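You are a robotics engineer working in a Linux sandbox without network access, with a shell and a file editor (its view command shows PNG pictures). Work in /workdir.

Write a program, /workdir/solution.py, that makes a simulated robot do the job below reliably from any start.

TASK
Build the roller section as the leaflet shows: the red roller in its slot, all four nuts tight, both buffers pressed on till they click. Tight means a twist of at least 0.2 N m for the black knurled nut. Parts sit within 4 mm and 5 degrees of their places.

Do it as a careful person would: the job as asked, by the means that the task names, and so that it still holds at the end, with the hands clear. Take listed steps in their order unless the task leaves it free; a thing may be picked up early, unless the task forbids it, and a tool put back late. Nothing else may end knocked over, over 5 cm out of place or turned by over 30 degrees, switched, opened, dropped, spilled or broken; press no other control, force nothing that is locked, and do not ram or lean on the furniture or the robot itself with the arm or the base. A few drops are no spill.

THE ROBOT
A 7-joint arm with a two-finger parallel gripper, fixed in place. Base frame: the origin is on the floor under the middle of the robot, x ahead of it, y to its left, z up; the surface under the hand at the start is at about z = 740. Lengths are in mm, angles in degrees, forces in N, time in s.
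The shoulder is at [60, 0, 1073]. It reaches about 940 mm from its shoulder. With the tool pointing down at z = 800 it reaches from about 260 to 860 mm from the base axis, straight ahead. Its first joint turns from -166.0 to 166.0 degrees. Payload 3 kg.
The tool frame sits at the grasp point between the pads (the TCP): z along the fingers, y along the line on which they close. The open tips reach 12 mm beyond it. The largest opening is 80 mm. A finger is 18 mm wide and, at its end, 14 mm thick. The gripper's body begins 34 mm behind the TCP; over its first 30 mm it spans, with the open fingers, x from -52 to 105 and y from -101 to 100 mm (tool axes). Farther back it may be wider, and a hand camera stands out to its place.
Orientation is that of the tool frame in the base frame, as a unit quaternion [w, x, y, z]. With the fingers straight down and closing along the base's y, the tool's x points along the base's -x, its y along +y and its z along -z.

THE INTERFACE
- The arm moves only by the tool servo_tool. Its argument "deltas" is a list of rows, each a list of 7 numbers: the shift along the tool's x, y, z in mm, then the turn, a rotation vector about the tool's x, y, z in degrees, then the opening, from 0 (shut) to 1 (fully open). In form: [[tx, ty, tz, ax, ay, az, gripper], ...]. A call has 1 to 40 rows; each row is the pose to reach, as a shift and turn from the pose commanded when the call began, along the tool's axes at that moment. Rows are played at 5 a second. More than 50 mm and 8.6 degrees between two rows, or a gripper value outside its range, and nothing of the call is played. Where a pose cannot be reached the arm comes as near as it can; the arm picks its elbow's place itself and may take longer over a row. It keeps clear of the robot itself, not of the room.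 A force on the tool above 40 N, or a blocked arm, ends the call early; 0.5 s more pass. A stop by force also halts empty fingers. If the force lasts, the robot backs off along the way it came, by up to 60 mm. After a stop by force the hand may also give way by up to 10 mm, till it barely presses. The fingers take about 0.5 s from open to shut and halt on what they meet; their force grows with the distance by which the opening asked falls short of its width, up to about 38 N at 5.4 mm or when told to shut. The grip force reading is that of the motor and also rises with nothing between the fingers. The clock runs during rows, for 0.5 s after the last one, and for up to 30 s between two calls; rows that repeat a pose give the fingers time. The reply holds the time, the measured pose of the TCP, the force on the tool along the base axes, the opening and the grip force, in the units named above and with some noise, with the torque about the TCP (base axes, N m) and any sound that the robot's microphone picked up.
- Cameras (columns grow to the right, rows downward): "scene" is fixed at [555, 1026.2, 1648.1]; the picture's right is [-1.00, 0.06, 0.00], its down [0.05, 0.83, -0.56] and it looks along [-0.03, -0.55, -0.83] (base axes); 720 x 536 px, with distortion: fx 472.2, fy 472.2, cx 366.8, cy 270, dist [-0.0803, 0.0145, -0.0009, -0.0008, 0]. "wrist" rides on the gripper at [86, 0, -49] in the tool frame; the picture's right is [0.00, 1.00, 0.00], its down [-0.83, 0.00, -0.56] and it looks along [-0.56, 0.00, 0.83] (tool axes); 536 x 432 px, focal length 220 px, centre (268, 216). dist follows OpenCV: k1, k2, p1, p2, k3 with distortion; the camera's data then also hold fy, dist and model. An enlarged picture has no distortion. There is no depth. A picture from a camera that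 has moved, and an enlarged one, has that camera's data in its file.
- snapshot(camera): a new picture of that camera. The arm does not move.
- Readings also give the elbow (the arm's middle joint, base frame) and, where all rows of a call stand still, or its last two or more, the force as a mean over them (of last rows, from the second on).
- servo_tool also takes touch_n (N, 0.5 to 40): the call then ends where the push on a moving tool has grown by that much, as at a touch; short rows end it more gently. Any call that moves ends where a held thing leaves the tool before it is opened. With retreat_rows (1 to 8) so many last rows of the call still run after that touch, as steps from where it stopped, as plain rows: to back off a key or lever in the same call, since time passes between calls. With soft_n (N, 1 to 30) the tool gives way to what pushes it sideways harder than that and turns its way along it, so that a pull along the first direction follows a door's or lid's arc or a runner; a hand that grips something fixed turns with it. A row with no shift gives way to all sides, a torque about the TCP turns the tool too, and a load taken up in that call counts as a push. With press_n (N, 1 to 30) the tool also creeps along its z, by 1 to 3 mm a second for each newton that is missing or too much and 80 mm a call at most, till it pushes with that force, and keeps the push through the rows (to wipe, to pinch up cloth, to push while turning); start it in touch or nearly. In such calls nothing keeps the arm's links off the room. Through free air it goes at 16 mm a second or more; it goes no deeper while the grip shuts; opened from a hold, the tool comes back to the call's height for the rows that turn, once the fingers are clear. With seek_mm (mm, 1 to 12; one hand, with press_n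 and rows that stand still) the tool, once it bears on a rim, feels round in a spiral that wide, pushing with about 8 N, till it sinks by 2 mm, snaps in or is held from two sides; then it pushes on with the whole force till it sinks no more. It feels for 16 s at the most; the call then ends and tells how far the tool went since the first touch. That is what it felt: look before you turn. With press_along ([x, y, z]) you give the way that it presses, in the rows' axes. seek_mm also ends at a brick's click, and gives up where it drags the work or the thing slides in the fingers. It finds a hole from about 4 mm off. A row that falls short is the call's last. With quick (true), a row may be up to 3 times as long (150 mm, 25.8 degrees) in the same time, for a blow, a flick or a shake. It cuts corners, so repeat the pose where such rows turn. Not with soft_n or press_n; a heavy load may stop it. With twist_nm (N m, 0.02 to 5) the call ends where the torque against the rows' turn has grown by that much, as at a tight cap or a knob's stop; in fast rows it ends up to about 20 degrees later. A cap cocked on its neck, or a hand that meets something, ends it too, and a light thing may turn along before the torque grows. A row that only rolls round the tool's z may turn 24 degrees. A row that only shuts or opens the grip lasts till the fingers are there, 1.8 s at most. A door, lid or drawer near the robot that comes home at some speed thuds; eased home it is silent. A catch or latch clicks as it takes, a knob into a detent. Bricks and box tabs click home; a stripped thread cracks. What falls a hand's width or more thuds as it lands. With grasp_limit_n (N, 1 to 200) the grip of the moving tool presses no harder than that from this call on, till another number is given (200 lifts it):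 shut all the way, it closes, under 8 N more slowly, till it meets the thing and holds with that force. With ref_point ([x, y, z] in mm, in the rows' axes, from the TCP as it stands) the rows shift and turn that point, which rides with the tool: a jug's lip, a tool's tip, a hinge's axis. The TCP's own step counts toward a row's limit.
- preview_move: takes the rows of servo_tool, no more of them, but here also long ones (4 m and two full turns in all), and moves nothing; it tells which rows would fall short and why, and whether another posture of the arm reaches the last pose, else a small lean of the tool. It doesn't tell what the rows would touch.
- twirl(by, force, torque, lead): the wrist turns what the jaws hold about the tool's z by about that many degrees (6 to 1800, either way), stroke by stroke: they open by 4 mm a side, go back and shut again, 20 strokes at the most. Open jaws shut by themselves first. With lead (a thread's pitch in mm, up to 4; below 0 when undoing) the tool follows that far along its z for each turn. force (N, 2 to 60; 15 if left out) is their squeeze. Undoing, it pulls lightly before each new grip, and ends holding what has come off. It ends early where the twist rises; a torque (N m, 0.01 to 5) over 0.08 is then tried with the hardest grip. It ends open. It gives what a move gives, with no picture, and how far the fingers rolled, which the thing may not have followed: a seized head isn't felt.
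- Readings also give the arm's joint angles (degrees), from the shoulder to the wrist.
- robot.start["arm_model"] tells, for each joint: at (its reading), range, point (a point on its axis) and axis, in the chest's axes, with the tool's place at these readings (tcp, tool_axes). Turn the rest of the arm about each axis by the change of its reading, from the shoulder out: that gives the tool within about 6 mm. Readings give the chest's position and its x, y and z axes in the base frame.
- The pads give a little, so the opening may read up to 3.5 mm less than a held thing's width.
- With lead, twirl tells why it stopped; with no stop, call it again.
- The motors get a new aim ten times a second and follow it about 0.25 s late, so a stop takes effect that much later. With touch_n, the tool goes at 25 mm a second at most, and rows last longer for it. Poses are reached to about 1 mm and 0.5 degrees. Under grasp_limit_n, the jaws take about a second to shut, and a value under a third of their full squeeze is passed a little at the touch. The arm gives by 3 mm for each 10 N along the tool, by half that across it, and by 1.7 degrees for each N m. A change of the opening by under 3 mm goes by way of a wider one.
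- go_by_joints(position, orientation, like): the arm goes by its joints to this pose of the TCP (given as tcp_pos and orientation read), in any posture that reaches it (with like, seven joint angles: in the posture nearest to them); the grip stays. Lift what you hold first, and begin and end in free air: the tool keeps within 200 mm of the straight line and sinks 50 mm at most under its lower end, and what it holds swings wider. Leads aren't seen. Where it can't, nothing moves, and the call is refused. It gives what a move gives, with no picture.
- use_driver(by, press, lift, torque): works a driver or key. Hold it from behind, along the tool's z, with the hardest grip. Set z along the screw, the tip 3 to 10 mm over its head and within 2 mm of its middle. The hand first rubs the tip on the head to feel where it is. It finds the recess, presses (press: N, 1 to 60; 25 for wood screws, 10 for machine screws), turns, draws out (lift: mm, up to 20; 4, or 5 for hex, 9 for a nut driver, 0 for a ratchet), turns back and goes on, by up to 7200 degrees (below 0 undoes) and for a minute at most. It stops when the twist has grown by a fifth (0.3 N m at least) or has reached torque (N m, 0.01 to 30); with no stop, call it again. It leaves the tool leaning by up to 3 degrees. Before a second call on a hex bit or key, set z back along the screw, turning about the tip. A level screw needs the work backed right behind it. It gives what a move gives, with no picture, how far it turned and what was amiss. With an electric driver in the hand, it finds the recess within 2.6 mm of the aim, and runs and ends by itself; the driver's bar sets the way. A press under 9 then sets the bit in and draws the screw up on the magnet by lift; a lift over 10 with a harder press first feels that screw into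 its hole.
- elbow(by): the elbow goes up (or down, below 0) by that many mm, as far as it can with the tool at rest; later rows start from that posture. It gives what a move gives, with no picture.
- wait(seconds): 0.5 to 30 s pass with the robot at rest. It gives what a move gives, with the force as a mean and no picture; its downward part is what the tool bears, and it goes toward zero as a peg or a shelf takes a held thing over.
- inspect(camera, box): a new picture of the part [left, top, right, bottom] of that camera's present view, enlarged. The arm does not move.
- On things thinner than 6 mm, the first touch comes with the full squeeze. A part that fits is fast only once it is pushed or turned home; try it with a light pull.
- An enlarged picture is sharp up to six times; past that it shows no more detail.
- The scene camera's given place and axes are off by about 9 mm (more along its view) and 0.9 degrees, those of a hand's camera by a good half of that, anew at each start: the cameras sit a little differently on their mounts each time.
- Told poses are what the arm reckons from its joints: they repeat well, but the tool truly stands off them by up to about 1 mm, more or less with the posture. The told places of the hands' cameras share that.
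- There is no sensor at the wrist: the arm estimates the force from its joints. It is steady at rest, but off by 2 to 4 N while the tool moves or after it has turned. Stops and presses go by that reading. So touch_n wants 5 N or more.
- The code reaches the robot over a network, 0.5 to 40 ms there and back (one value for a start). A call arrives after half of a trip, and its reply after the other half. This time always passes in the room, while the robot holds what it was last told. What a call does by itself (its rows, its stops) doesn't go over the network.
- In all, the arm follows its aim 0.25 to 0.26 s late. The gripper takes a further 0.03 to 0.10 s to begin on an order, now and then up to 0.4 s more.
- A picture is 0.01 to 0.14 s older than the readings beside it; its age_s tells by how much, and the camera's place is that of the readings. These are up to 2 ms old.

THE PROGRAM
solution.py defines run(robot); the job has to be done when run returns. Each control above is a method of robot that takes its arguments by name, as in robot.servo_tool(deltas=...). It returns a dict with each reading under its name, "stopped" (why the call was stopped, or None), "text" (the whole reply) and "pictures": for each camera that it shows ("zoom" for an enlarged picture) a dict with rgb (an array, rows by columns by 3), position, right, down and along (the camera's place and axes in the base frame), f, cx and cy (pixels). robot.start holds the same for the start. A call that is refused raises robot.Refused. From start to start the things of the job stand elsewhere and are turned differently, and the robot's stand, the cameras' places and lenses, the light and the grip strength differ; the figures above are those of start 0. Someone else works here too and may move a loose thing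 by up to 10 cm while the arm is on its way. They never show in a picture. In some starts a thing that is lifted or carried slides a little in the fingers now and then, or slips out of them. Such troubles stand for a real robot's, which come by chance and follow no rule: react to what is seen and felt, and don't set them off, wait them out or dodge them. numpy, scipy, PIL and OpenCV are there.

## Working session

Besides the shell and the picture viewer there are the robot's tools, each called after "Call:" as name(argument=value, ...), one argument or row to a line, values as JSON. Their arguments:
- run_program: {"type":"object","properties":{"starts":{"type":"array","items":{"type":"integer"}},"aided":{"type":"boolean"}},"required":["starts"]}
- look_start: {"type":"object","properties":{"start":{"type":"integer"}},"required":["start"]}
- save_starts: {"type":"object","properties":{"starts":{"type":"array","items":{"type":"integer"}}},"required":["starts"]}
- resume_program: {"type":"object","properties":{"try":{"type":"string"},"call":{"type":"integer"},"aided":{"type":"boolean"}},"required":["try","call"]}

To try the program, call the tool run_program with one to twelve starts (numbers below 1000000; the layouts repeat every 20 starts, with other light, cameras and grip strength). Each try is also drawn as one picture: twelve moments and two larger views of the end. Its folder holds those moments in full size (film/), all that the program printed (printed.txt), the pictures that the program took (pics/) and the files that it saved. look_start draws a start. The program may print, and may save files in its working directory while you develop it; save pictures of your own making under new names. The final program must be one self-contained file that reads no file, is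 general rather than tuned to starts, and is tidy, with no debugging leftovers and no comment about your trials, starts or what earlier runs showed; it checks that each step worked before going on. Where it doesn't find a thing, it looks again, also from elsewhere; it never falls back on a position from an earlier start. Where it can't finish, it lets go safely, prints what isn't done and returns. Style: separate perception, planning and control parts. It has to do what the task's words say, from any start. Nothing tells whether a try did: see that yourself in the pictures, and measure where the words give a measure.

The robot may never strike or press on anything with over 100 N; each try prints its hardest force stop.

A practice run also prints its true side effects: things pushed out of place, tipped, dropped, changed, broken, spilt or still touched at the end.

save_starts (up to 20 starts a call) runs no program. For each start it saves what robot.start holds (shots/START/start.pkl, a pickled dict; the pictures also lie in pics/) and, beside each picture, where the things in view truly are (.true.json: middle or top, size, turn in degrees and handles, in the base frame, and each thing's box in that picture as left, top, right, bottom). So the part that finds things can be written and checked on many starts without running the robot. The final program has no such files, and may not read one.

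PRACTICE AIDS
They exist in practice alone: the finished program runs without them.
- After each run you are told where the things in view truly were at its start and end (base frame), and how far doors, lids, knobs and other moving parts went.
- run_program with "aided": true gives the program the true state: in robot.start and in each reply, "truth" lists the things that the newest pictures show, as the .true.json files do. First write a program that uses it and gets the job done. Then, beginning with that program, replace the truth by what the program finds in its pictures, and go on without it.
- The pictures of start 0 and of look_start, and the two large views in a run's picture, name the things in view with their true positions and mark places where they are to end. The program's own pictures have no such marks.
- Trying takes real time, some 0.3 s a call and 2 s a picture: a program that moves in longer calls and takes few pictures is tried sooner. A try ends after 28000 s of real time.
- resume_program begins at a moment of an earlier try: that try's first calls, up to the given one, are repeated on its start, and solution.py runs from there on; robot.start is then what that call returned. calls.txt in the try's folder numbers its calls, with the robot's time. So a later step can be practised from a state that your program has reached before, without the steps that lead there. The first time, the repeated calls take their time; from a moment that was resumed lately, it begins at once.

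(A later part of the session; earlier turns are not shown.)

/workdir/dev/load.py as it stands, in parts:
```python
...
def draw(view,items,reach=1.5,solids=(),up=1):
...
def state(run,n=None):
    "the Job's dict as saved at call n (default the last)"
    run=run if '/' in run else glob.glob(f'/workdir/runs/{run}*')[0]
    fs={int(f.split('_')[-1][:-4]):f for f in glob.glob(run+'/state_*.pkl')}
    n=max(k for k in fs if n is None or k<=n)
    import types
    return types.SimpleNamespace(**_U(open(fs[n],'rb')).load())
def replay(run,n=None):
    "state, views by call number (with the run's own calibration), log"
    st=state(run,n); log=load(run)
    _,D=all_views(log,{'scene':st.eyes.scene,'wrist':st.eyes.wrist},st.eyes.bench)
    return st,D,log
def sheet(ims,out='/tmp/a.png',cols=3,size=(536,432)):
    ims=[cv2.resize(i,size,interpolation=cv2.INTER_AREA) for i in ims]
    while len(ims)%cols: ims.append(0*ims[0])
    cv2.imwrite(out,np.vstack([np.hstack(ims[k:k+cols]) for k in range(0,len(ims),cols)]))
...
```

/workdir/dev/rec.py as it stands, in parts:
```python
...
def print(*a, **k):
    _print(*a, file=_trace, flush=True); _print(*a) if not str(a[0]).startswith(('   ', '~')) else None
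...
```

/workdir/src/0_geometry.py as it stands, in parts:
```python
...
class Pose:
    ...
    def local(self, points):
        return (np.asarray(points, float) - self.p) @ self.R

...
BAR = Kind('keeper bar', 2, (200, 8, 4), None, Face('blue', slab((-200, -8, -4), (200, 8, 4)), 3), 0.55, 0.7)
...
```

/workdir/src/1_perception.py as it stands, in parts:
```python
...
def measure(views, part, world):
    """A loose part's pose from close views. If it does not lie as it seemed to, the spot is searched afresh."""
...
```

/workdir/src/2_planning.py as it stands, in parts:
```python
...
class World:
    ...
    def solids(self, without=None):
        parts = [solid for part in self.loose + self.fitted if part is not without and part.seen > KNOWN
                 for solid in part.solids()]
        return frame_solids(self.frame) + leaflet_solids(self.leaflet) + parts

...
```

View /workdir/runs/046_start138/film.png

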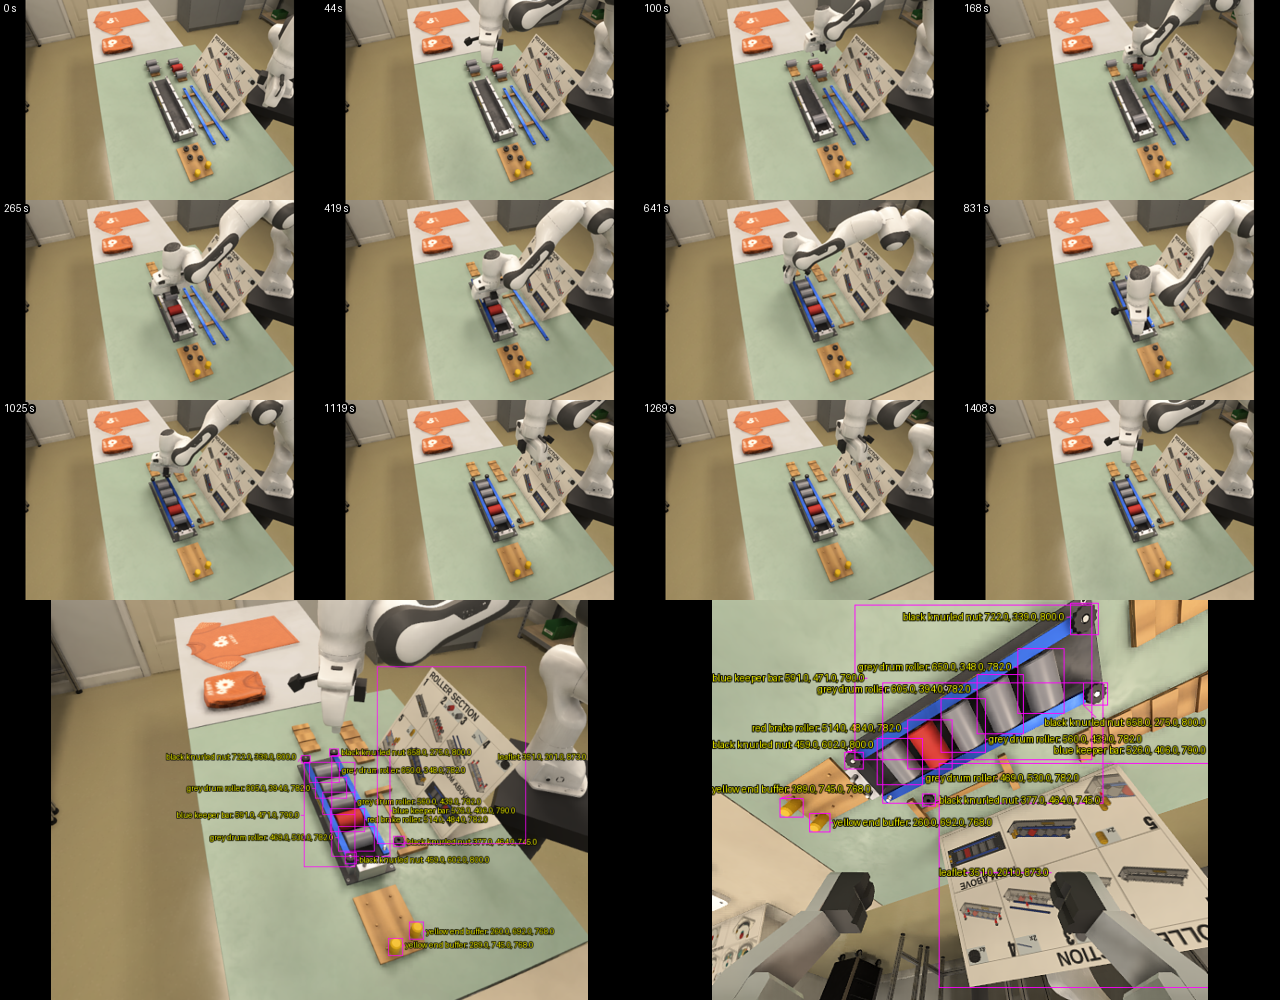

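```bash
cd /workdir && cat dev/load.py dev/v.py; sed -n 547,566p runs/046_start138/trace.txt | cut -c1-220; ls runs/046_start138/pics | tail -30
```

```text
import pickle,glob,cv2,os,sys,numpy as np
sys.path.insert(0,'/workdir/dev')
np.set_printoptions(precision=2,suppress=True,linewidth=200)
def src():
    g={}
    for f in sorted(glob.glob('/workdir/src/[0-9]*.py')): exec(compile(open(f).read(),f,'exec'),g)
    return g
def load(run):
    "log with the pictures put back"
    run=run if '/' in run else glob.glob(f'/workdir/runs/{run}*')[0]
    log=pickle.load(open(run+'/log.pkl','rb'))
    files=sorted(glob.glob(run+'/pics/*.png'))
    files=[f for f in files if not os.path.basename(f).startswith('000')]
    n0=sum(len(r['pictures']) for _,_,r in log[1:]); files=files[len(files)-n0:]
    for k,p in log[0][2]['pictures'].items():
        f=f'{run}/pics/000_{k}.png'
        if os.path.exists(f): p['rgb']=cv2.imread(f)[...,::-1].copy()
    it=iter(files)
    for n,kw,r in log[1:]:
        for k,p in r['pictures'].items():
            f=next(it); assert f.endswith(k+'.png'),(f,k); p['rgb']=cv2.imread(f)[...,::-1].copy(); p['file']=f
    return log
G=src(); globals().update({k:v for k,v in G.items() if not k.startswith('__')})
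def toolof(r):
    w,x,y,z=r['orientation']; return Pose(r['tcp_pos'],Rotation.from_quat([x,y,z,w]).as_matrix())
def trueframe(ang=135): return upright(turn(Z*(ang-90))@np.array([705,-85,740.]),ang)
def draw(view,items,reach=1.5,solids=(),up=1):
    "items: (pose,faces)"
    im=np.clip(view.rgb[...,::-1],0,255).astype(np.uint8).copy()
    if up!=1: im=cv2.resize(im,None,fx=up,fy=up)
    for pose,faces in items:
        t=Trace(view,pose,faces,solids,reach)
        pts=np.vstack([t.outline(pose,f)[0] for f in faces]); 
        if len(pts):
            pts=pose(pts); pts=pts[view.shows(pts,solids)]
            for p in (view.project(pts)+.5)*up-.5: cv2.circle(im,tuple((p*16).astype(int)),12,(0,0,255),-1,cv2.LINE_AA,4)
        e=t.misfit(pose,0)
        for p,k in zip((t.targets+.5)*up-.5,e): cv2.circle(im,tuple((p*16).astype(int)),12,(0,255,0) if abs(k)<4 else (255,0,255),-1,cv2.LINE_AA,4)
    return im
def all_views(log,cams=None,bench=None):
    learn=cams is None
    if learn:
        cams={k:Camera(k,log[0][2]['pictures'][k]) for k in('scene','wrist')}; cams['wrist'].learn_mount(cams['wrist'].picture,toolof(log[0][2]))
    D={}; last=log[0][2]; tool=toolof(last)
    for i,(n,kw,r) in enumerate(log):
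        if 'tcp_pos' in r: last=r; tool=toolof(r)
        if n in('snapshot','inspect'):
            cam=cams[kw['camera']]; pic=list(r['pictures'].values())[0]
            if cam.on_hand:
                if learn: cam.learn_mount(pic,toolof(last))
                tool=cam.tool_at(pic)
            hs=hand_solids(tool,last['gripper_width'])
            v=View(cam,pic,told_pose(pic), [hs[0]]+hs[-6:] if cam.name=='wrist' else hs)
            v.file=pic['file']; v.zoom=n=='inspect'; v.i=i; v.tool=tool; v.width=last['gripper_width']
            if n=='snapshot': v.balance(bench)
            D[i]=v
    return cams,D
class _U(pickle.Unpickler):
    def persistent_load(s,n): return None if n=='REC' else G[n]
def state(run,n=None):
    "the Job's dict as saved at call n (default the last)"
    run=run if '/' in run else glob.glob(f'/workdir/runs/{run}*')[0]
    fs={int(f.split('_')[-1][:-4]):f for f in glob.glob(run+'/state_*.pkl')}
    n=max(k for k in fs if n is None or k<=n)
    import types
    return types.SimpleNamespace(**_U(open(fs[n],'rb')).load())
def replay(run,n=None):
    "state, views by call number (with the run's own calibration), log"
    st=state(run,n); log=load(run)
    _,D=all_views(log,{'scene':st.eyes.scene,'wrist':st.eyes.wrist},st.eyes.bench)
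    return st,D,log
def sheet(ims,out='/tmp/a.png',cols=3,size=(536,432)):
    ims=[cv2.resize(i,size,interpolation=cv2.INTER_AREA) for i in ims]
    while len(ims)%cols: ims.append(0*ims[0])
    cv2.imwrite(out,np.vstack([np.hstack(ims[k:k+cols]) for k in range(0,len(ims),cols)]))
Part.sided=False
from load import *
import sys
st,D,log=replay(sys.argv[1],int(sys.argv[2]))
ks=[int(a) for a in sys.argv[3:]]
sheet([np.clip(D[k].rgb[...,::-1],0,255).astype(np.uint8) for k in ks if k in D],cols=3 if len(ks)>4 else 2, size=(536,432) if len(ks)>4 else (720,560))
print([ (k,D[k].camera.name) for k in ks if k in D])
~ == find_part nut 3 real 1084
   #478 servo n=13  p=[395.1, 687.0, 870.6] F=[-0.6, -1.3, 0.3] M=0.01 w=80.0 q3=-9 q7=-75 t=834.8 
   #480 servo n=7  p=[331.9, 623.1, 870.1] F=[0.2, 2.0, 1.7] M=0.0 w=80.0 q3=-8 q7=-73 t=836.8 
~ measure nut [339.84 629.25 755.26] x[-0.71  0.71 -0.  ] z[-0.  0.  1.] seen 0.98 (0.0s)
~ plan_pick tool [339.84 629.25 767.76] yaw/lean (np.float64(285.10094873354507), array([-0., -0.,  0.])) open 33.0 w 26 (0.1s)
   #482 servo n=8  p=[339.8, 629.6, 837.6] F=[-0.5, -0.4, 0.9] M=0.08 w=80.0 q3=-14 q7=-46 t=839.2 
   #483 servo n=6 {'touch_n': 10} p=[340.5, 629.9, 791.7] F=[-1.1, 0.2, 1.2] M=-0.03 w=33.0 q3=-12 q7=-47 t=841.9 
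~ last look [-0.85  0.36 -1.59]
   #485 servo n=10 {'touch_n': 7} p=[339.5, 629.2, 766.6] F=[1.0, 1.2, -1.0] M=0.02 w=33.0 q3=-13 q7=-48 t=844.5 
   #486 servo n=3 {'grasp_limit_n': 200} p=[339.4, 629.2, 766.6] F=[0.7, 1.6, -1.2] M=0.01 w=25.3 q3=-13 q7=-48 t=845.8 ['mean force: [0.92, 1.38, -1.21]']
   #487 servo n=6  p=[339.4, 629.3, 791.4] F=[0.9, -0.1, -0.4] M=-0.15 w=25.3 q3=-13 q7=-47 t=847.5 
~ == place nut 3 real 1099
   #488 servo n=40  p=[423.7, 417.5, 787.8] F=[1.3, -0.3, -1.0] M=-0.07 w=0.0 q3=-14 q7=-68 t=858.2 ['stopped in row 23: the held thing left the tool; the commanded pose is now the measured one']
nut 3: the part slipped out of the fingers
~ == recover nut 3 real 1114
   #489 servo n=3 {'grasp_limit_n': 200} p=[422.2, 418.0, 787.6] F=[0.1, 1.0, -0.8] M=-0.06 w=0.0 q3=-14 q7=-68 t=859.3 ['mean force: [-0.07, 1.02, -0.37]']
   #490 servo n=12 {'touch_n': 25} p=[421.1, 418.2, 869.5] F=[0.5, -1.7, -0.6] M=-0.09 w=0.0 q3=-18 q7=-63 t=863.6 
~ state 490
~ == find_part nut 3 real 1118
~ == survey  real 1118
741_scene.json
741_scene.png
743_zoom.json
743_zoom.png
745_zoom.json
745_zoom.png
749_wrist.json
749_wrist.png
751_wrist.json
751_wrist.png
753_wrist.json
753_wrist.png
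754_scene.json
754_scene.png
756_zoom.json
756_zoom.png
758_zoom.json
758_zoom.png
762_wrist.json
762_wrist.png
765_wrist.json
765_wrist.png
767_wrist.json
767_wrist.png
768_scene.json
768_scene.png
770_zoom.json
770_zoom.png
772_zoom.json
772_zoom.png
```

```bash
cd /workdir/dev && python3 - <<'E'
from load import *
st,D,log=replay('046_start138',606)
print([(k,v.camera.name,v.zoom) for k,v in D.items() if 598<k<620])
ks=[k for k in D if 600<k<620]
sheet([np.clip(D[k].rgb[...,::-1],0,255).astype(np.uint8) for k in ks][:9])
E
```

```text
[(600, 'wrist', True), (602, 'wrist', True), (604, 'wrist', True), (608, 'wrist', False), (610, 'wrist', False), (612, 'wrist', False), (613, 'scene', False), (615, 'wrist', True), (617, 'wrist', True)]
```

View /tmp/a.png

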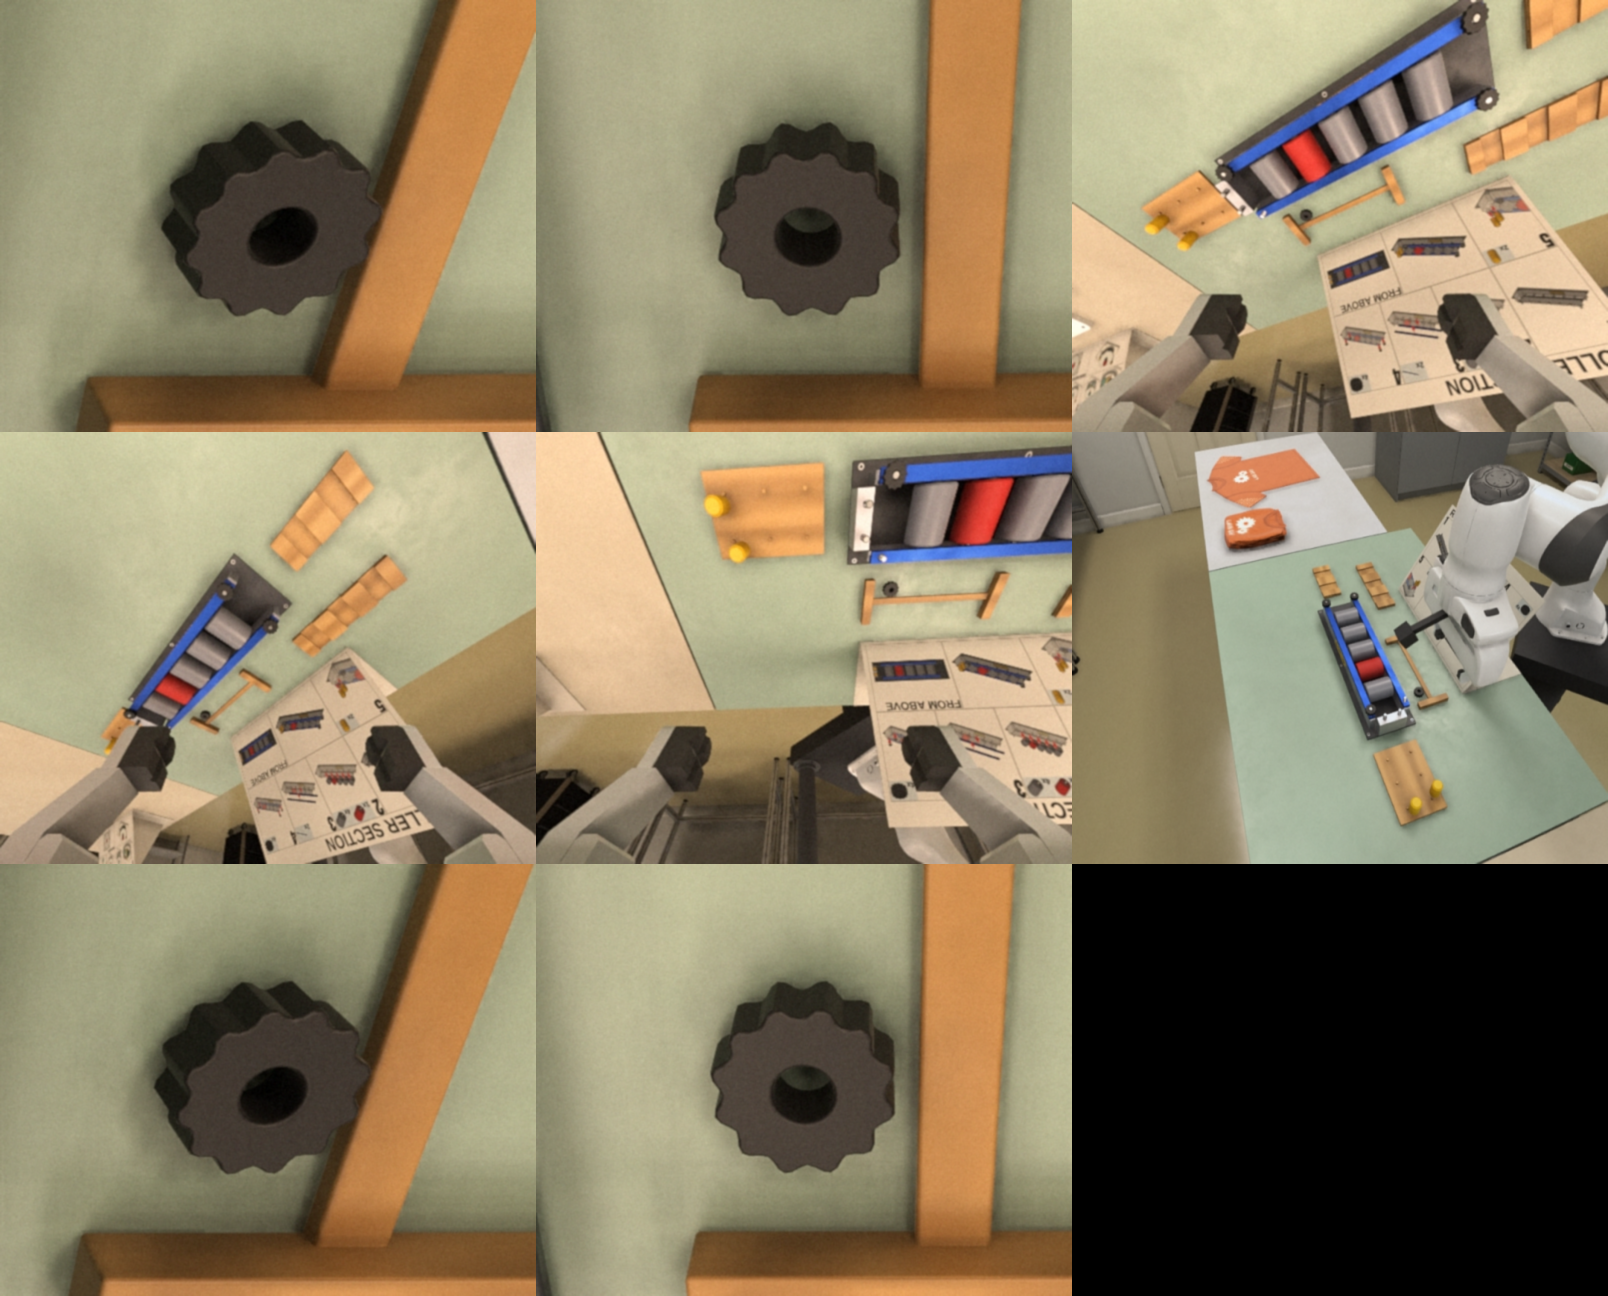

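```bash
cd /workdir/dev && ls && python3 - <<'E'
from load import *
st=state('046_start138',606); w=st.world
g=w.wood.gaps
im=(255*(g<=0)).astype(np.uint8).T[::-1]
cv2.imwrite('/tmp/a.png',cv2.resize(im,None,fx=4,fy=4,interpolation=cv2.INTER_NEAREST))
print(w.frame.local([376.3,464.8,746]), w.frame.local(w.leaflet.p), w.spots)
E
```

```text
C.pkl
c1.py
c2.py
c3.py
c4.py
c5.py
c6.py
cal.py
d1.py
d2.py
d3.py
d4.py
d5.py
d6.py
drop.py
e1.py
e2.py
ed.py
f1.py
f2.py
flip.py
fp.py
fp0.py
grips.sh
h1.py
lib0.py
lie.py
load.py
m1.py
m2.py
m3.py
m4.py
mk.sh
mkdrop.sh
mont.py
nutmap.py
nuts.py
p1.py
p2.py
p3.py
p4.py
p5.py
p6.py
rec.py
slips.py
t1.py
tr.sh
v.py
wind.py
x_nut.py
[146.31 110.26   6.01] [-20.82 217.39   1.09] [array([220.29, 548.63, 740.06]), array([169.28, 599.45, 740.11]), array([130.99, 658.78, 740.17]), array([290.29, 546.64, 740.07])]
```

View /tmp/a.png

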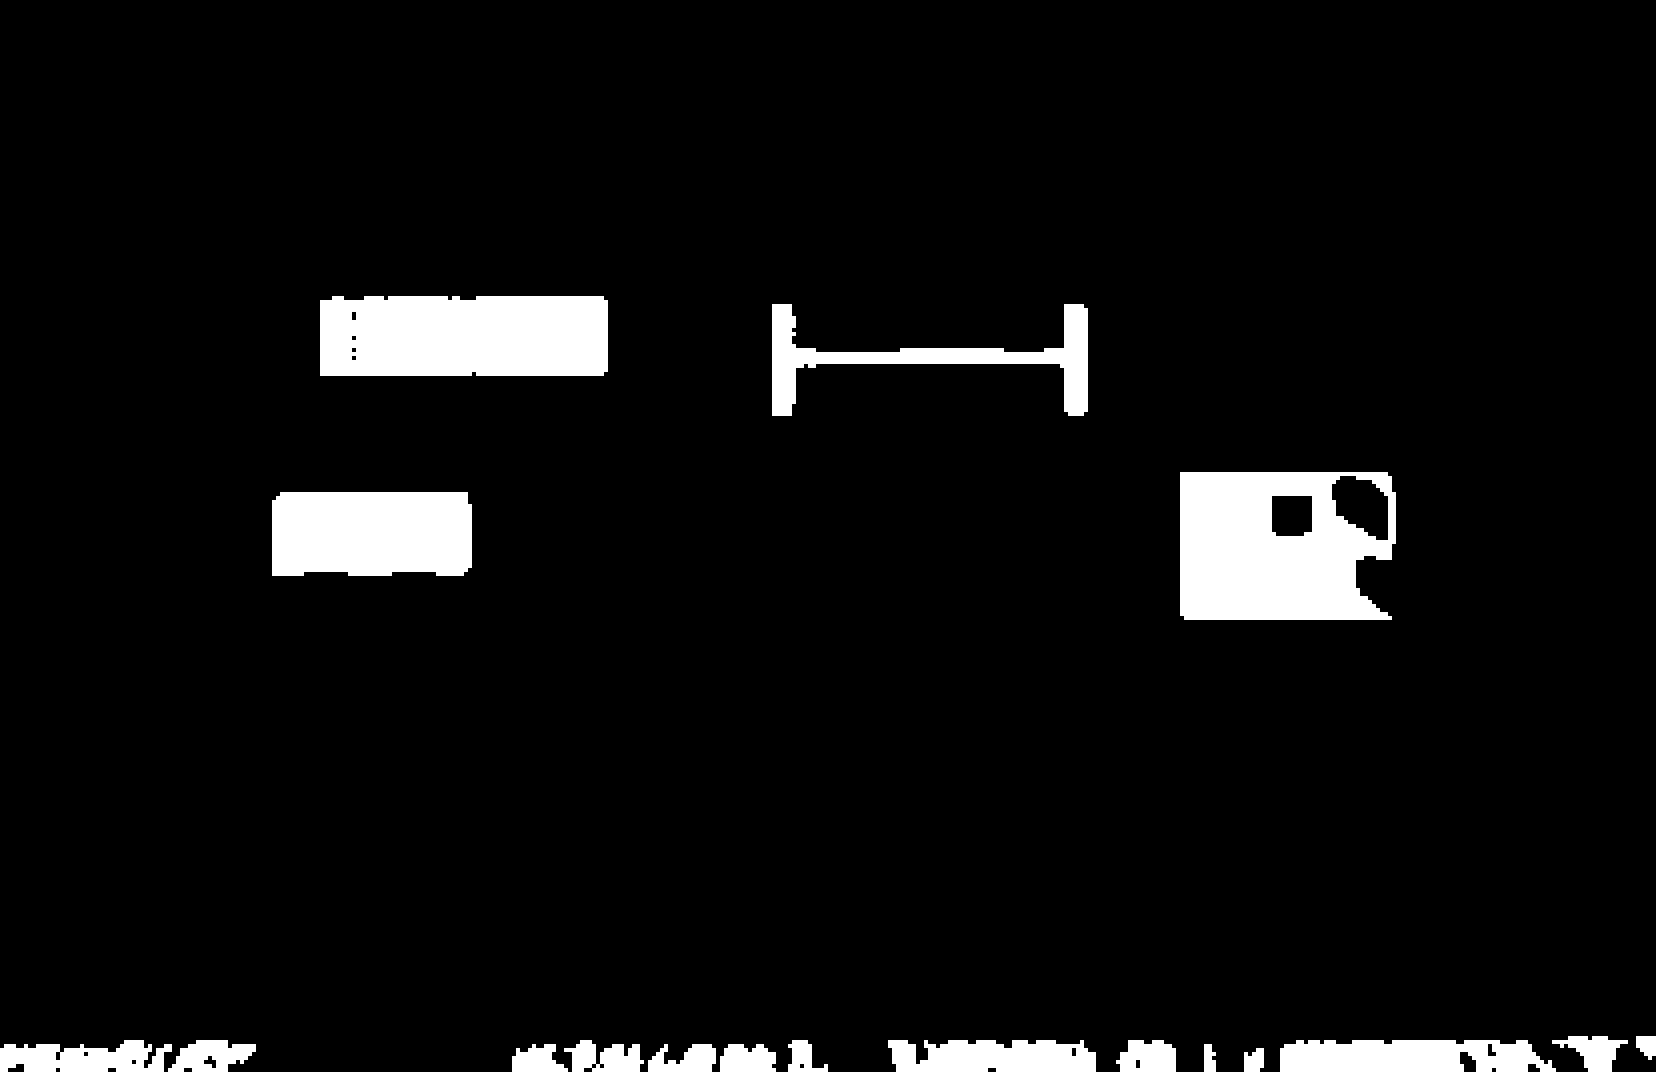

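```bash
cd /workdir/dev && cat nutmap.py; cat drop.py; cat mkdrop.sh; cat ed.py
```

```text
"offline: where can a flat nut be picked"
import sys
from load import *
def go(a):
    run,call,rr,y=a
    G['ROLL_RANGE']=rr
    st=state(run,call); w=st.world; seats=st.seats; w.fitted=[s.part for s in seats[:7]]; w.loose=[p for p in w.loose if p.kind in (NUT,BUFFER)]
    now=tool_pose(w.frame((0,0,200)),heading(w.frame.p-SHOULDER)+270); row=''
    for x in range(-300,301,30):
        p=w.frame((x,y,5.5)); part=Part(NUT,upright(p,heading(w.frame.x)),1.0)
        if w.gaps(part.corners()+Z*1,w.solids()).min()<0:
            part.pose=part.pose.shifted(Z*6)
            if w.gaps(part.corners()+Z*1,w.solids()).min()<0: row+=' '; continue
        if w.wood.distance(part.corners()).min()<0: row+='w'; continue
        row+='.' if next(grasps(w,part,CARRYING_HOLDS[NUT],now),None) else 'f' if next(grasps(w,part,FREEING_HOLDS[NUT],now),None) else 'X'
    return row
if __name__=='__main__':
    from multiprocessing import Pool
    ys=(-140,-125,-110,-95,-80,-20,0,20,80,95,110,125,140)
    with Pool(2) as p:
        cols=[p.map(go,[(r,c,int(rr),y) for y in ys]) for r,c in (('037_start105',299),('037_start101',300)) for rr in sys.argv[1:]]
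    for k,y in enumerate(ys): print('%4d'%y,' | '.join(c[k] for c in cols))


# ---- dev drop harness ----
import random as _rnd
_rnd.seed(None)
_drop = {'left': None, 'done': collections.Counter()}
_play0, _grasp0, _fetch1, _letgo0 = Arm.play, Job.grasp, Job.fetch, Job.let_go
def _fetch2(self, part, seat):
    _drop['seat'] = seat; _drop['left'] = None
    _fetch1(self, part, seat)
    if self.grip and _drop['done'][seat.name] < DROPS.get(seat.name.split()[0], 0):
        goal = plan_placing(self.world, seat, self.grip, self.arm.pose)
        n = len(self.world.route(self.arm.pose, goal.shifted(Z * (seat.entry + 19)), self.arm.width, self.grip.load()))
        _drop['left'] = _rnd.randint(2, 7) if seat.kind is BAR else _rnd.randint(0, n + 1)
def _play(self, poses, **guards):
    k = _drop['left']
    if k is None or 'touch_n' in guards and k > 0 and len(poses) <= k: 
        if k is not None: _drop['left'] = 0
        return _play0(self, poses, **guards)
    if k >= len(poses):
        _drop['left'] -= len(poses); return _play0(self, poses, **guards)
    _drop['left'] = None; _drop['done'][_drop['seat'].name] += 1
    if k > 36: _play0(self, poses[:k - 5]); poses, k = poses[k - 5:], 5
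    poses = (poses + poses[-1:] * 3)[:k + 2]
    rows = [[float(v) for v in (*self.aim.local(p.p), *rotvec(self.aim.R.T @ p.R), 0 if i < k else min((self.width + 12) / 80, 1))] for i, p in enumerate(poses)]
    self.note(self.robot.servo_tool(deltas=rows))
    print('DROP', _drop['seat'].name, 'at', poses[k].p.round())
    _play0(self, [self.aim] * 3)
    self.stopped = 'harness'
    return False
def _letgo(self):
    _drop['left'] = None; return _letgo0(self)
Arm.play, Job.fetch, Job.let_go = _play, _fetch2, _letgo
_seats0 = plan_seats
def plan_seats(world, slot):
    return [s for s in _seats0(world, slot) if s.name.split()[0] in ONLY]
_exam0 = Job.examine
def _exam(self, part):
    _exam0(self, part)
    if 'seat' in _drop and _drop['done'][_drop['seat'].name]: print('  found', part.kind.name, 'frame', self.world.frame.local(part.pose.p).round(), 'axes up', (part.pose.R.T @ Z).round(2), 'seen %.2f' % part.seen)
Job.examine = _exam
def _skip(self, seat):
    if seat.kind is NUT: self.world.fitted.append(seat.part); seat.part.pose = seat.pose
    else: _check0(self, seat)
_check0 = Job.check
Job.tighten, Job.check = (lambda self, seat: None), _skip
ATTEMPTS = 6
#!/bin/bash
# dev/mkdrop.sh "{'buffer':2}" "('buffer',)"
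cd /workdir; dev/mk.sh; cat dev/drop.py >> solution.py; echo "DROPS, ONLY = $1, $2" >> solution.py
def edit(f,*pairs):
    f='/workdir/'+f
    s=open(f).read()
    for a,b in pairs:
        assert s.count(a)==1,(f,a,s.count(a))
        s=s.replace(a,b)
    open(f,'w').write(s)
def between(f,a,b,new):
    f='/workdir/'+f
    s=open(f).read()
    assert s.count(a)==1,(a,s.count(a))
    i=s.index(a); j=s.index(b,i) if b else len(s)
    open(f,'w').write(s[:i]+new+s[j:])
```

```bash
cd /workdir && awk '/== find_part bar 1/{f=1} /== find_part bar 2/{f=0} f' runs/046_start135/trace.txt | cut -c1-190 | head -120
```

```text
~ == find_part bar 1 real 369
   #146 servo n=8  p=[548.0, 396.0, 862.1] F=[-2.9, 1.7, -1.0] M=0.01 w=79.9 q3=-12 q7=-103 t=270.0 
   #150 servo n=6  p=[484.3, 333.9, 861.5] F=[-2.2, -0.2, -0.7] M=0.07 w=79.9 q3=-12 q7=-103 t=272.0 
~ measure keeper bar [420.28 417.16 759.62] x[-0.74  0.67 -0.  ] z[-0.  0.  1.] seen 0.88 (0.8s)
~ plan_pick tool [395.87 437.94 769.43] yaw/lean (np.float64(317.7380251008654), array([ 4.29, -4.2 ,  0.  ])) open 32.0 w 16 (0.1s)
   #154 servo n=8  p=[390.3, 432.8, 839.1] F=[-3.5, -2.2, -1.4] M=-0.2 w=79.9 q3=-9 q7=-89 t=275.3 
   #155 servo n=6 {'touch_n': 10} p=[393.8, 436.1, 793.4] F=[3.0, 1.9, -0.5] M=0.17 w=32.3 q3=-6 q7=-90 t=278.0 
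~ last look [ 0.26 -0.41 -0.55]
   #157 servo n=10 {'touch_n': 7} p=[396.4, 437.1, 769.1] F=[-0.7, -1.5, 0.9] M=0.01 w=32.3 q3=-5 q7=-90 t=280.7 
   #158 servo n=3 {'grasp_limit_n': 200} p=[396.4, 437.1, 769.1] F=[-0.3, -1.3, 0.4] M=0.13 w=15.5 q3=-5 q7=-90 t=282.5 ['mean force: [-0.59, -1.39, 0.43]']
   #159 servo n=6  p=[396.1, 437.5, 793.4] F=[-1.1, 0.1, -0.6] M=-0.09 w=15.5 q3=-8 q7=-91 t=284.2 
   #160 servo n=6  p=[396.3, 437.2, 838.1] F=[-1.1, 0.1, -1.2] M=-0.02 w=15.5 q3=-9 q7=-90 t=285.9 
~ == place bar 1 real 395
   #161 servo n=10  p=[568.0, 492.5, 838.1] F=[0.1, -2.1, -1.3] M=-0.12 w=15.5 q3=-9 q7=-96 t=288.7 
   #162 servo n=5 {'touch_n': 10} p=[568.0, 492.6, 827.1] F=[-0.6, 2.1, 0.0] M=0.04 w=15.5 q3=-9 q7=-96 t=290.3 
   #163 servo n=3  p=[568.0, 492.5, 827.1] F=[-0.4, 2.4, 0.5] M=0.01 w=15.5 q3=-9 q7=-96 t=291.4 ['mean force: [-0.51, 2.38, 0.41]']
~ == measure_grip  real 401
~ measure_grip (array([32.02,  0.18, 11.09]), array([0.15, 1.39, 0.04]), 'part', array([590.43, 469.65, 815.95]))
   #168 servo n=3  p=[567.2, 492.9, 826.8] F=[1.0, 1.6, -2.2] M=0.14 w=15.5 q3=-9 q7=-95 t=292.8 ['mean force: [0.57, 1.35, -1.81]']
~ == measure_grip  real 409
~ measure_grip (array([31.99,  0.21, 10.71]), array([-0.05,  1.42,  0.04]), 'part', array([589.99, 470.11, 816.83]))
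   #173 servo n=3  p=[567.2, 493.0, 826.5] F=[-0.3, 1.8, -1.9] M=0.22 w=15.5 q3=-10 q7=-94 t=294.2 ['mean force: [-0.07, 1.48, -1.77]']
   #174 servo n=11 {'touch_n': 7} p=[567.3, 493.5, 821.1] F=[-0.6, -0.2, 1.6] M=-0.19 w=15.5 q3=-9 q7=-94 t=296.2 ["stopped in row 7: the force on the tool changed by as much as was asked; t
   #175 servo n=5  p=[566.8, 492.4, 829.9] F=[0.0, -0.5, -1.8] M=-0.14 w=15.5 q3=-9 q7=-94 t=297.8 
bar 1: bar 1 did not go down into its place
~ == recover bar 1 real 421
   #176 servo n=3 {'grasp_limit_n': 200} p=[566.9, 492.4, 829.9] F=[0.0, -0.6, -1.8] M=-0.15 w=15.5 q3=-9 q7=-94 t=298.9 ['mean force: [-0.02, -0.51, -1.79]']
   #177 servo n=8 {'touch_n': 25} p=[567.3, 492.1, 870.0] F=[-1.2, 0.5, -1.0] M=0.0 w=15.5 q3=-9 q7=-94 t=301.5 
~ == place bar 1 real 426
   #178 servo n=6  p=[568.0, 492.6, 838.7] F=[-0.5, 1.1, 0.5] M=-0.06 w=15.5 q3=-9 q7=-94 t=303.4 
   #179 servo n=5 {'touch_n': 10} p=[567.6, 492.4, 827.5] F=[-0.5, -1.4, -0.9] M=0.0 w=15.5 q3=-8 q7=-94 t=304.9 
   #180 servo n=3  p=[567.6, 492.4, 827.0] F=[-0.5, -1.8, -1.1] M=-0.01 w=15.5 q3=-8 q7=-94 t=306.1 ['mean force: [-0.43, -1.85, -1.12]']
~ == measure_grip  real 431
~ measure_grip (array([31.91,  0.2 , 11.07]), array([-0.1 ,  1.39,  0.  ]), 'part', array([590.23, 469.38, 816.89]))
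   #185 servo n=3  p=[567.5, 492.7, 827.3] F=[-0.2, -1.7, -2.4] M=0.06 w=15.5 q3=-8 q7=-94 t=307.5 ['mean force: [-0.18, -1.73, -2.32]']
   #186 servo n=12 {'touch_n': 7} p=[567.8, 493.1, 821.1] F=[0.8, 2.6, 1.7] M=-0.06 w=15.5 q3=-8 q7=-94 t=309.6 ["stopped in row 8: the force on the tool changed by as much as was asked; the
   #187 servo n=5  p=[566.9, 492.2, 830.5] F=[0.8, 0.6, 0.1] M=-0.18 w=15.5 q3=-8 q7=-94 t=311.1 
bar 1: bar 1 did not go down into its place
~ == recover bar 1 real 443
   #188 servo n=3 {'grasp_limit_n': 200} p=[566.9, 492.3, 830.5] F=[0.6, 0.4, 0.4] M=-0.18 w=15.5 q3=-8 q7=-94 t=312.3 ['mean force: [0.7, 0.3, 0.46]']
   #189 servo n=7 {'touch_n': 25} p=[566.8, 491.7, 869.9] F=[-1.1, 0.5, -3.6] M=-0.04 w=15.5 q3=-8 q7=-93 t=314.8 
~ == place bar 1 real 447
   #190 servo n=6  p=[567.8, 492.9, 839.0] F=[-2.5, 0.0, -3.3] M=0.08 w=15.5 q3=-7 q7=-93 t=316.7 
   #191 servo n=5 {'touch_n': 10} p=[567.5, 492.7, 827.3] F=[1.6, 0.8, -0.7] M=0.02 w=15.5 q3=-7 q7=-93 t=318.2 
   #192 servo n=3  p=[567.6, 492.7, 827.2] F=[1.2, 0.8, -0.3] M=-0.06 w=15.5 q3=-7 q7=-93 t=319.4 ['mean force: [1.29, 0.81, -0.37]']
~ == measure_grip  real 453
~ measure_grip (array([31.95,  0.21, 11.17]), array([ 0.  ,  1.27, -0.02]), 'part', array([589.93, 469.56, 816.8 ]))
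   #197 servo n=3  p=[567.6, 492.7, 827.2] F=[1.0, 0.8, -0.3] M=-0.06 w=15.5 q3=-7 q7=-93 t=320.8 ['mean force: [1.14, 0.81, -0.32]']
   #198 servo n=11 {'touch_n': 7} p=[568.3, 493.3, 821.1] F=[-0.3, -1.3, 0.2] M=-0.01 w=15.5 q3=-7 q7=-93 t=322.9 ["stopped in row 8: the force on the tool changed by as much as was asked; t
   #199 servo n=5  p=[567.1, 492.8, 830.5] F=[1.8, -0.1, -1.8] M=-0.03 w=15.5 q3=-7 q7=-93 t=324.4 
bar 1: bar 1 did not go down into its place
~ == recover bar 1 real 464
   #200 servo n=3 {'grasp_limit_n': 200} p=[567.1, 492.8, 830.5] F=[1.7, -0.1, -1.2] M=-0.03 w=15.5 q3=-7 q7=-93 t=325.6 ['mean force: [1.73, -0.09, -1.43]']
   #201 servo n=7 {'touch_n': 25} p=[566.7, 492.3, 869.9] F=[-0.9, -0.5, -0.3] M=0.06 w=15.5 q3=-7 q7=-93 t=328.1 
~ == place bar 1 real 468
   #202 servo n=6  p=[566.7, 492.4, 839.4] F=[0.3, 0.4, -3.3] M=0.2 w=15.5 q3=-6 q7=-93 t=330.0 
   #203 servo n=5 {'touch_n': 10} p=[567.1, 492.5, 827.2] F=[-0.9, -0.9, 0.5] M=-0.04 w=15.5 q3=-6 q7=-93 t=331.5 
   #204 servo n=3  p=[567.1, 492.5, 827.2] F=[-0.9, -0.8, 0.3] M=-0.03 w=15.5 q3=-6 q7=-93 t=332.6 ['mean force: [-0.9, -0.89, 0.32]']
~ == measure_grip  real 475
~ measure_grip (array([31.81,  0.25, 10.93]), array([-0.05,  1.26, -0.02]), 'part', array([589.68, 469.54, 817.09]))
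   #209 servo n=3  p=[567.1, 492.5, 827.2] F=[-1.1, -0.9, -0.2] M=-0.06 w=15.5 q3=-6 q7=-93 t=334.1 ['mean force: [-1.09, -0.76, -0.17]']
   #210 servo n=12 {'touch_n': 7} p=[567.8, 493.8, 821.2] F=[-0.1, 0.2, 0.2] M=-0.03 w=15.5 q3=-6 q7=-93 t=336.3 ["stopped in row 8: the force on the tool changed by as much as was asked; th
   #211 servo n=5  p=[566.9, 492.3, 830.1] F=[1.0, 1.0, -1.9] M=-0.23 w=15.5 q3=-6 q7=-92 t=337.8 
bar 1: bar 1 did not go down into its place
~ == recover bar 1 real 486
   #212 servo n=3 {'grasp_limit_n': 200} p=[567.0, 492.2, 830.1] F=[1.0, 1.1, -1.8] M=-0.25 w=15.5 q3=-6 q7=-92 t=338.9 ['mean force: [0.96, 1.11, -1.89]']
   #213 servo n=7 {'touch_n': 25} p=[567.1, 491.8, 869.7] F=[0.0, -1.0, -2.0] M=0.12 w=15.5 q3=-5 q7=-92 t=341.5 
~ == place bar 1 real 491
   #214 servo n=6  p=[567.4, 491.7, 838.8] F=[-1.2, -0.8, -0.4] M=0.33 w=15.5 q3=-5 q7=-92 t=343.3 
   #215 servo n=5 {'touch_n': 10} p=[567.7, 492.5, 826.8] F=[-0.2, -0.2, 0.6] M=-0.16 w=15.5 q3=-5 q7=-92 t=344.9 
   #216 servo n=3  p=[567.5, 492.6, 827.5] F=[0.7, -0.6, -0.6] M=-0.05 w=15.5 q3=-5 q7=-92 t=346.0 ['mean force: [0.72, -0.52, -0.26]']
~ == measure_grip  real 496
~ measure_grip (array([31.82,  0.23, 11.19]), array([ 0.01,  1.19, -0.03]), 'part', array([590.1 , 469.79, 817.31]))
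   #221 servo n=3  p=[567.5, 492.5, 827.5] F=[0.4, -0.1, -0.7] M=-0.09 w=15.5 q3=-5 q7=-92 t=347.4 ['mean force: [0.41, -0.21, -0.58]']
   #222 servo n=12 {'touch_n': 7} p=[568.1, 493.1, 821.0] F=[0.3, -0.1, 1.1] M=0.02 w=15.5 q3=-5 q7=-92 t=349.6 ["stopped in row 8: the force on the tool changed by as much as was asked; the
   #223 servo n=5  p=[566.7, 492.0, 830.6] F=[0.3, 1.7, -3.3] M=0.02 w=15.5 q3=-4 q7=-92 t=351.1 
~ == put_back  real 508
   #224 servo n=10  p=[396.3, 436.8, 839.6] F=[0.4, -0.5, -0.4] M=-0.05 w=15.5 q3=-3 q7=-86 t=353.9 
   #225 servo n=27 {'touch_n': 7} p=[396.3, 436.9, 770.7] F=[0.4, 0.2, -1.4] M=0.19 w=15.5 q3=-3 q7=-85 t=359.8 
   #226 servo n=3 {'grasp_limit_n': 200} p=[396.4, 436.9, 769.6] F=[0.5, -0.4, -1.3] M=0.03 w=25.4 q3=-2 q7=-86 t=361.1 ['mean force: [0.42, -0.04, -1.26]']
   #227 servo n=10  p=[396.3, 436.5, 828.9] F=[-0.3, -0.8, -2.8] M=0.05 w=25.4 q3=-1 q7=-86 t=363.7 
bar 1: bar 1 did not go down into its place
~ == recover bar 1 real 523
   #228 servo n=3 {'grasp_limit_n': 200} p=[396.3, 436.6, 829.0] F=[-0.6, -1.1, -2.8] M=0.05 w=25.4 q3=-1 q7=-86 t=364.8 ['mean force: [-0.42, -0.92, -2.68]']
   #229 servo n=8 {'touch_n': 25} p=[396.3, 436.4, 870.1] F=[0.7, 2.5, 3.2] M=0.0 w=25.4 q3=-1 q7=-86 t=367.4 
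~ state 229
~ == find_part bar 1 real 526
~ == survey  real 526
   #230 servo n=18  p=[566.3, 444.2, 1079.3] F=[0.0, 4.0, 0.4] M=0.1 w=25.4 q3=-4 q7=-156 t=371.7 
   #232 servo n=10  p=[755.5, 270.3, 1078.9] F=[-2.3, 2.5, 2.2] M=-0.08 w=25.4 q3=-10 q7=-158 t=374.3 
   #234 servo n=17  p=[315.3, 610.2, 1079.5] F=[1.2, 2.1, 2.5] M=-0.09 w=25.4 q3=8 q7=-153 t=378.3 
~ find_leaflet (array([437.65, 244.01, 741.2 ]), np.float64(134.4192130375008)) (2.1s)
~ find_parts  (0.0s)
~ find_parts  (0.0s)
~ find_parts 
~     keeper bar [416.35 410.96 744.66] x[-0.73  0.68  0.02] z[0.09 0.07 0.99] seen 0.97
~     keeper bar [377.35 367.58 752.48] x[-0.76  0.65 -0.05] z[-0.07 -0.    1.  ] seen 0.92 (6.7s)
~ find_parts 
~     nut [300.34 668.18 753.75] x[-0.7   0.7  -0.15] z[-0.11  0.1   0.99] seen 1.00
~     nut [342.65 710.35 753.84] x[-0.7   0.7  -0.15] z[-0.12  0.09  0.99] seen 1.00
~     nut [339.96 628.39 753.74] x[-0.7   0.7  -0.15] z[-0.11  0.11  0.99] seen 1.00
~     nut [368.23 663.97 753.6 ] x[-0.7   0.7  -0.15] z[-0.12  0.1   0.99] seen 0.99 (2.5s)
~ find_parts 
~     buffer [277.73 705.68 768.17] x[-0.71  0.71  0.03] z[ 0.03 -0.02  1.  ] seen 1.00
~     buffer [304.28 748.45 768.32] x[-0.71  0.71  0.01] z[ 0.01 -0.01  1.  ] seen 1.00 (2.4s)
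   #237 servo n=21  p=[547.8, 398.7, 858.9] F=[-1.1, 1.4, 1.2] M=0.11 w=79.9 q3=-9 q7=-103 t=395.2 
   #241 servo n=7  p=[482.8, 336.9, 859.6] F=[0.8, 1.5, 1.3] M=0.01 w=79.9 q3=-10 q7=-103 t=397.4 
~ measure keeper bar [428.92 410.03 759.69] x[-0.74  0.67 -0.  ] z[-0.  0.  1.] seen 0.95 (1.0s)
~ plan_pick tool [404.45 430.73 769.52] yaw/lean (np.float64(317.90452585682215), array([ 4.31, -4.18,  0.  ])) open 32.0 w 16 (0.2s)
   #245 servo n=7  p=[399.8, 425.4, 839.2] F=[0.3, 1.4, 0.0] M=0.01 w=79.9 q3=-7 q7=-90 t=400.7 
   #246 servo n=6 {'touch_n': 10} p=[403.2, 428.4, 793.7] F=[1.0, 0.0, 1.3] M=-0.03 w=32.3 q3=-5 q7=-91 t=403.4 
~ last look [-0.47  0.18 -1.02]
   #248 servo n=10 {'touch_n': 7} p=[404.3, 430.7, 768.4] F=[1.5, 1.2, 0.4] M=-0.01 w=32.3 q3=-4 q7=-91 t=406.1 
   #249 servo n=3 {'grasp_limit_n': 200} p=[404.3, 430.7, 768.5] F=[0.8, 1.1, 0.7] M=0.02 w=15.8 q3=-4 q7=-91 t=407.4 ['mean force: [1.14, 1.28, 0.45]']
   #250 servo n=6  p=[404.0, 430.9, 793.0] F=[-1.5, -0.5, -2.8] M=-0.13 w=15.5 q3=-5 q7=-90 t=409.2 
   #251 servo n=6  p=[403.4, 431.3, 837.6] F=[-2.1, 1.7, -1.8] M=0.0 w=15.5 q3=-5 q7=-89 t=410.9 
~ == place bar 1 real 588
   #252 servo n=10  p=[566.9, 492.3, 839.1] F=[-2.2, 1.7, -1.3] M=0.07 w=15.5 q3=-6 q7=-94 t=413.7 
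   #253 servo n=5 {'touch_n': 10} p=[567.4, 492.7, 827.1] F=[1.1, -1.4, -0.8] M=-0.05 w=15.5 q3=-6 q7=-94 t=415.2 
   #254 servo n=3  p=[567.4, 492.5, 827.1] F=[0.4, -1.4, -0.7] M=0.01 w=15.5 q3=-6 q7=-94 t=416.4 ['mean force: [0.59, -1.73, -0.7]']
```

```bash
cd /workdir/dev && grep -n "keeper bar" ../runs/046_start135/trace.txt | head -5; python3 - <<'E'
from load import *
st,D,log=replay('046_start135',146)
w=st.world
ks=[k for k in D if 146<k<154]
print(ks,[ (p.pose.p,p.seen) for p in w.loose if p.kind is BAR])
part=min((p for p in w.loose if p.kind is BAR),key=lambda p:np.linalg.norm(p.pose.p-[427,411,758]))
f=measure([D[k] for k in ks],part,w); print(f.pose.p,f.seen)
ims=[draw(D[k],[(f.pose,BAR.faces)],solids=w.solids(without=part)) for k in ks]
ks2=[k for k in D if 163<k<168]
ims+=[np.clip(D[k].rgb[...,::-1],0,255).astype(np.uint8) for k in ks2[:3]]
sheet(ims)
E
```

```text
28:~     keeper bar [418.6  409.22 746.21] x[-0.73  0.69  0.03] z[0.05 0.01 1.  ] seen 0.95
29:~     keeper bar [377.38 367.72 752.63] x[-0.76  0.65 -0.05] z[-0.07 -0.    1.  ] seen 0.93 (8.4s)
180:~ measure keeper bar [420.28 417.16 759.62] x[-0.74  0.67 -0.  ] z[-0.  0.  1.] seen 0.88 (0.8s)
272:~     keeper bar [416.35 410.96 744.66] x[-0.73  0.68  0.02] z[0.09 0.07 0.99] seen 0.97
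273:~     keeper bar [377.35 367.58 752.48] x[-0.76  0.65 -0.05] z[-0.07 -0.    1.  ] seen 0.92 (6.7s)
[147, 148, 149, 151, 152, 153] [(array([418.6 , 409.22, 746.21]), np.float64(0.9539906103286385)), (array([377.38, 367.72, 752.63]), np.float64(0.9342465753424658))]
[420.28 417.16 759.32] 0.8767281105990783
```

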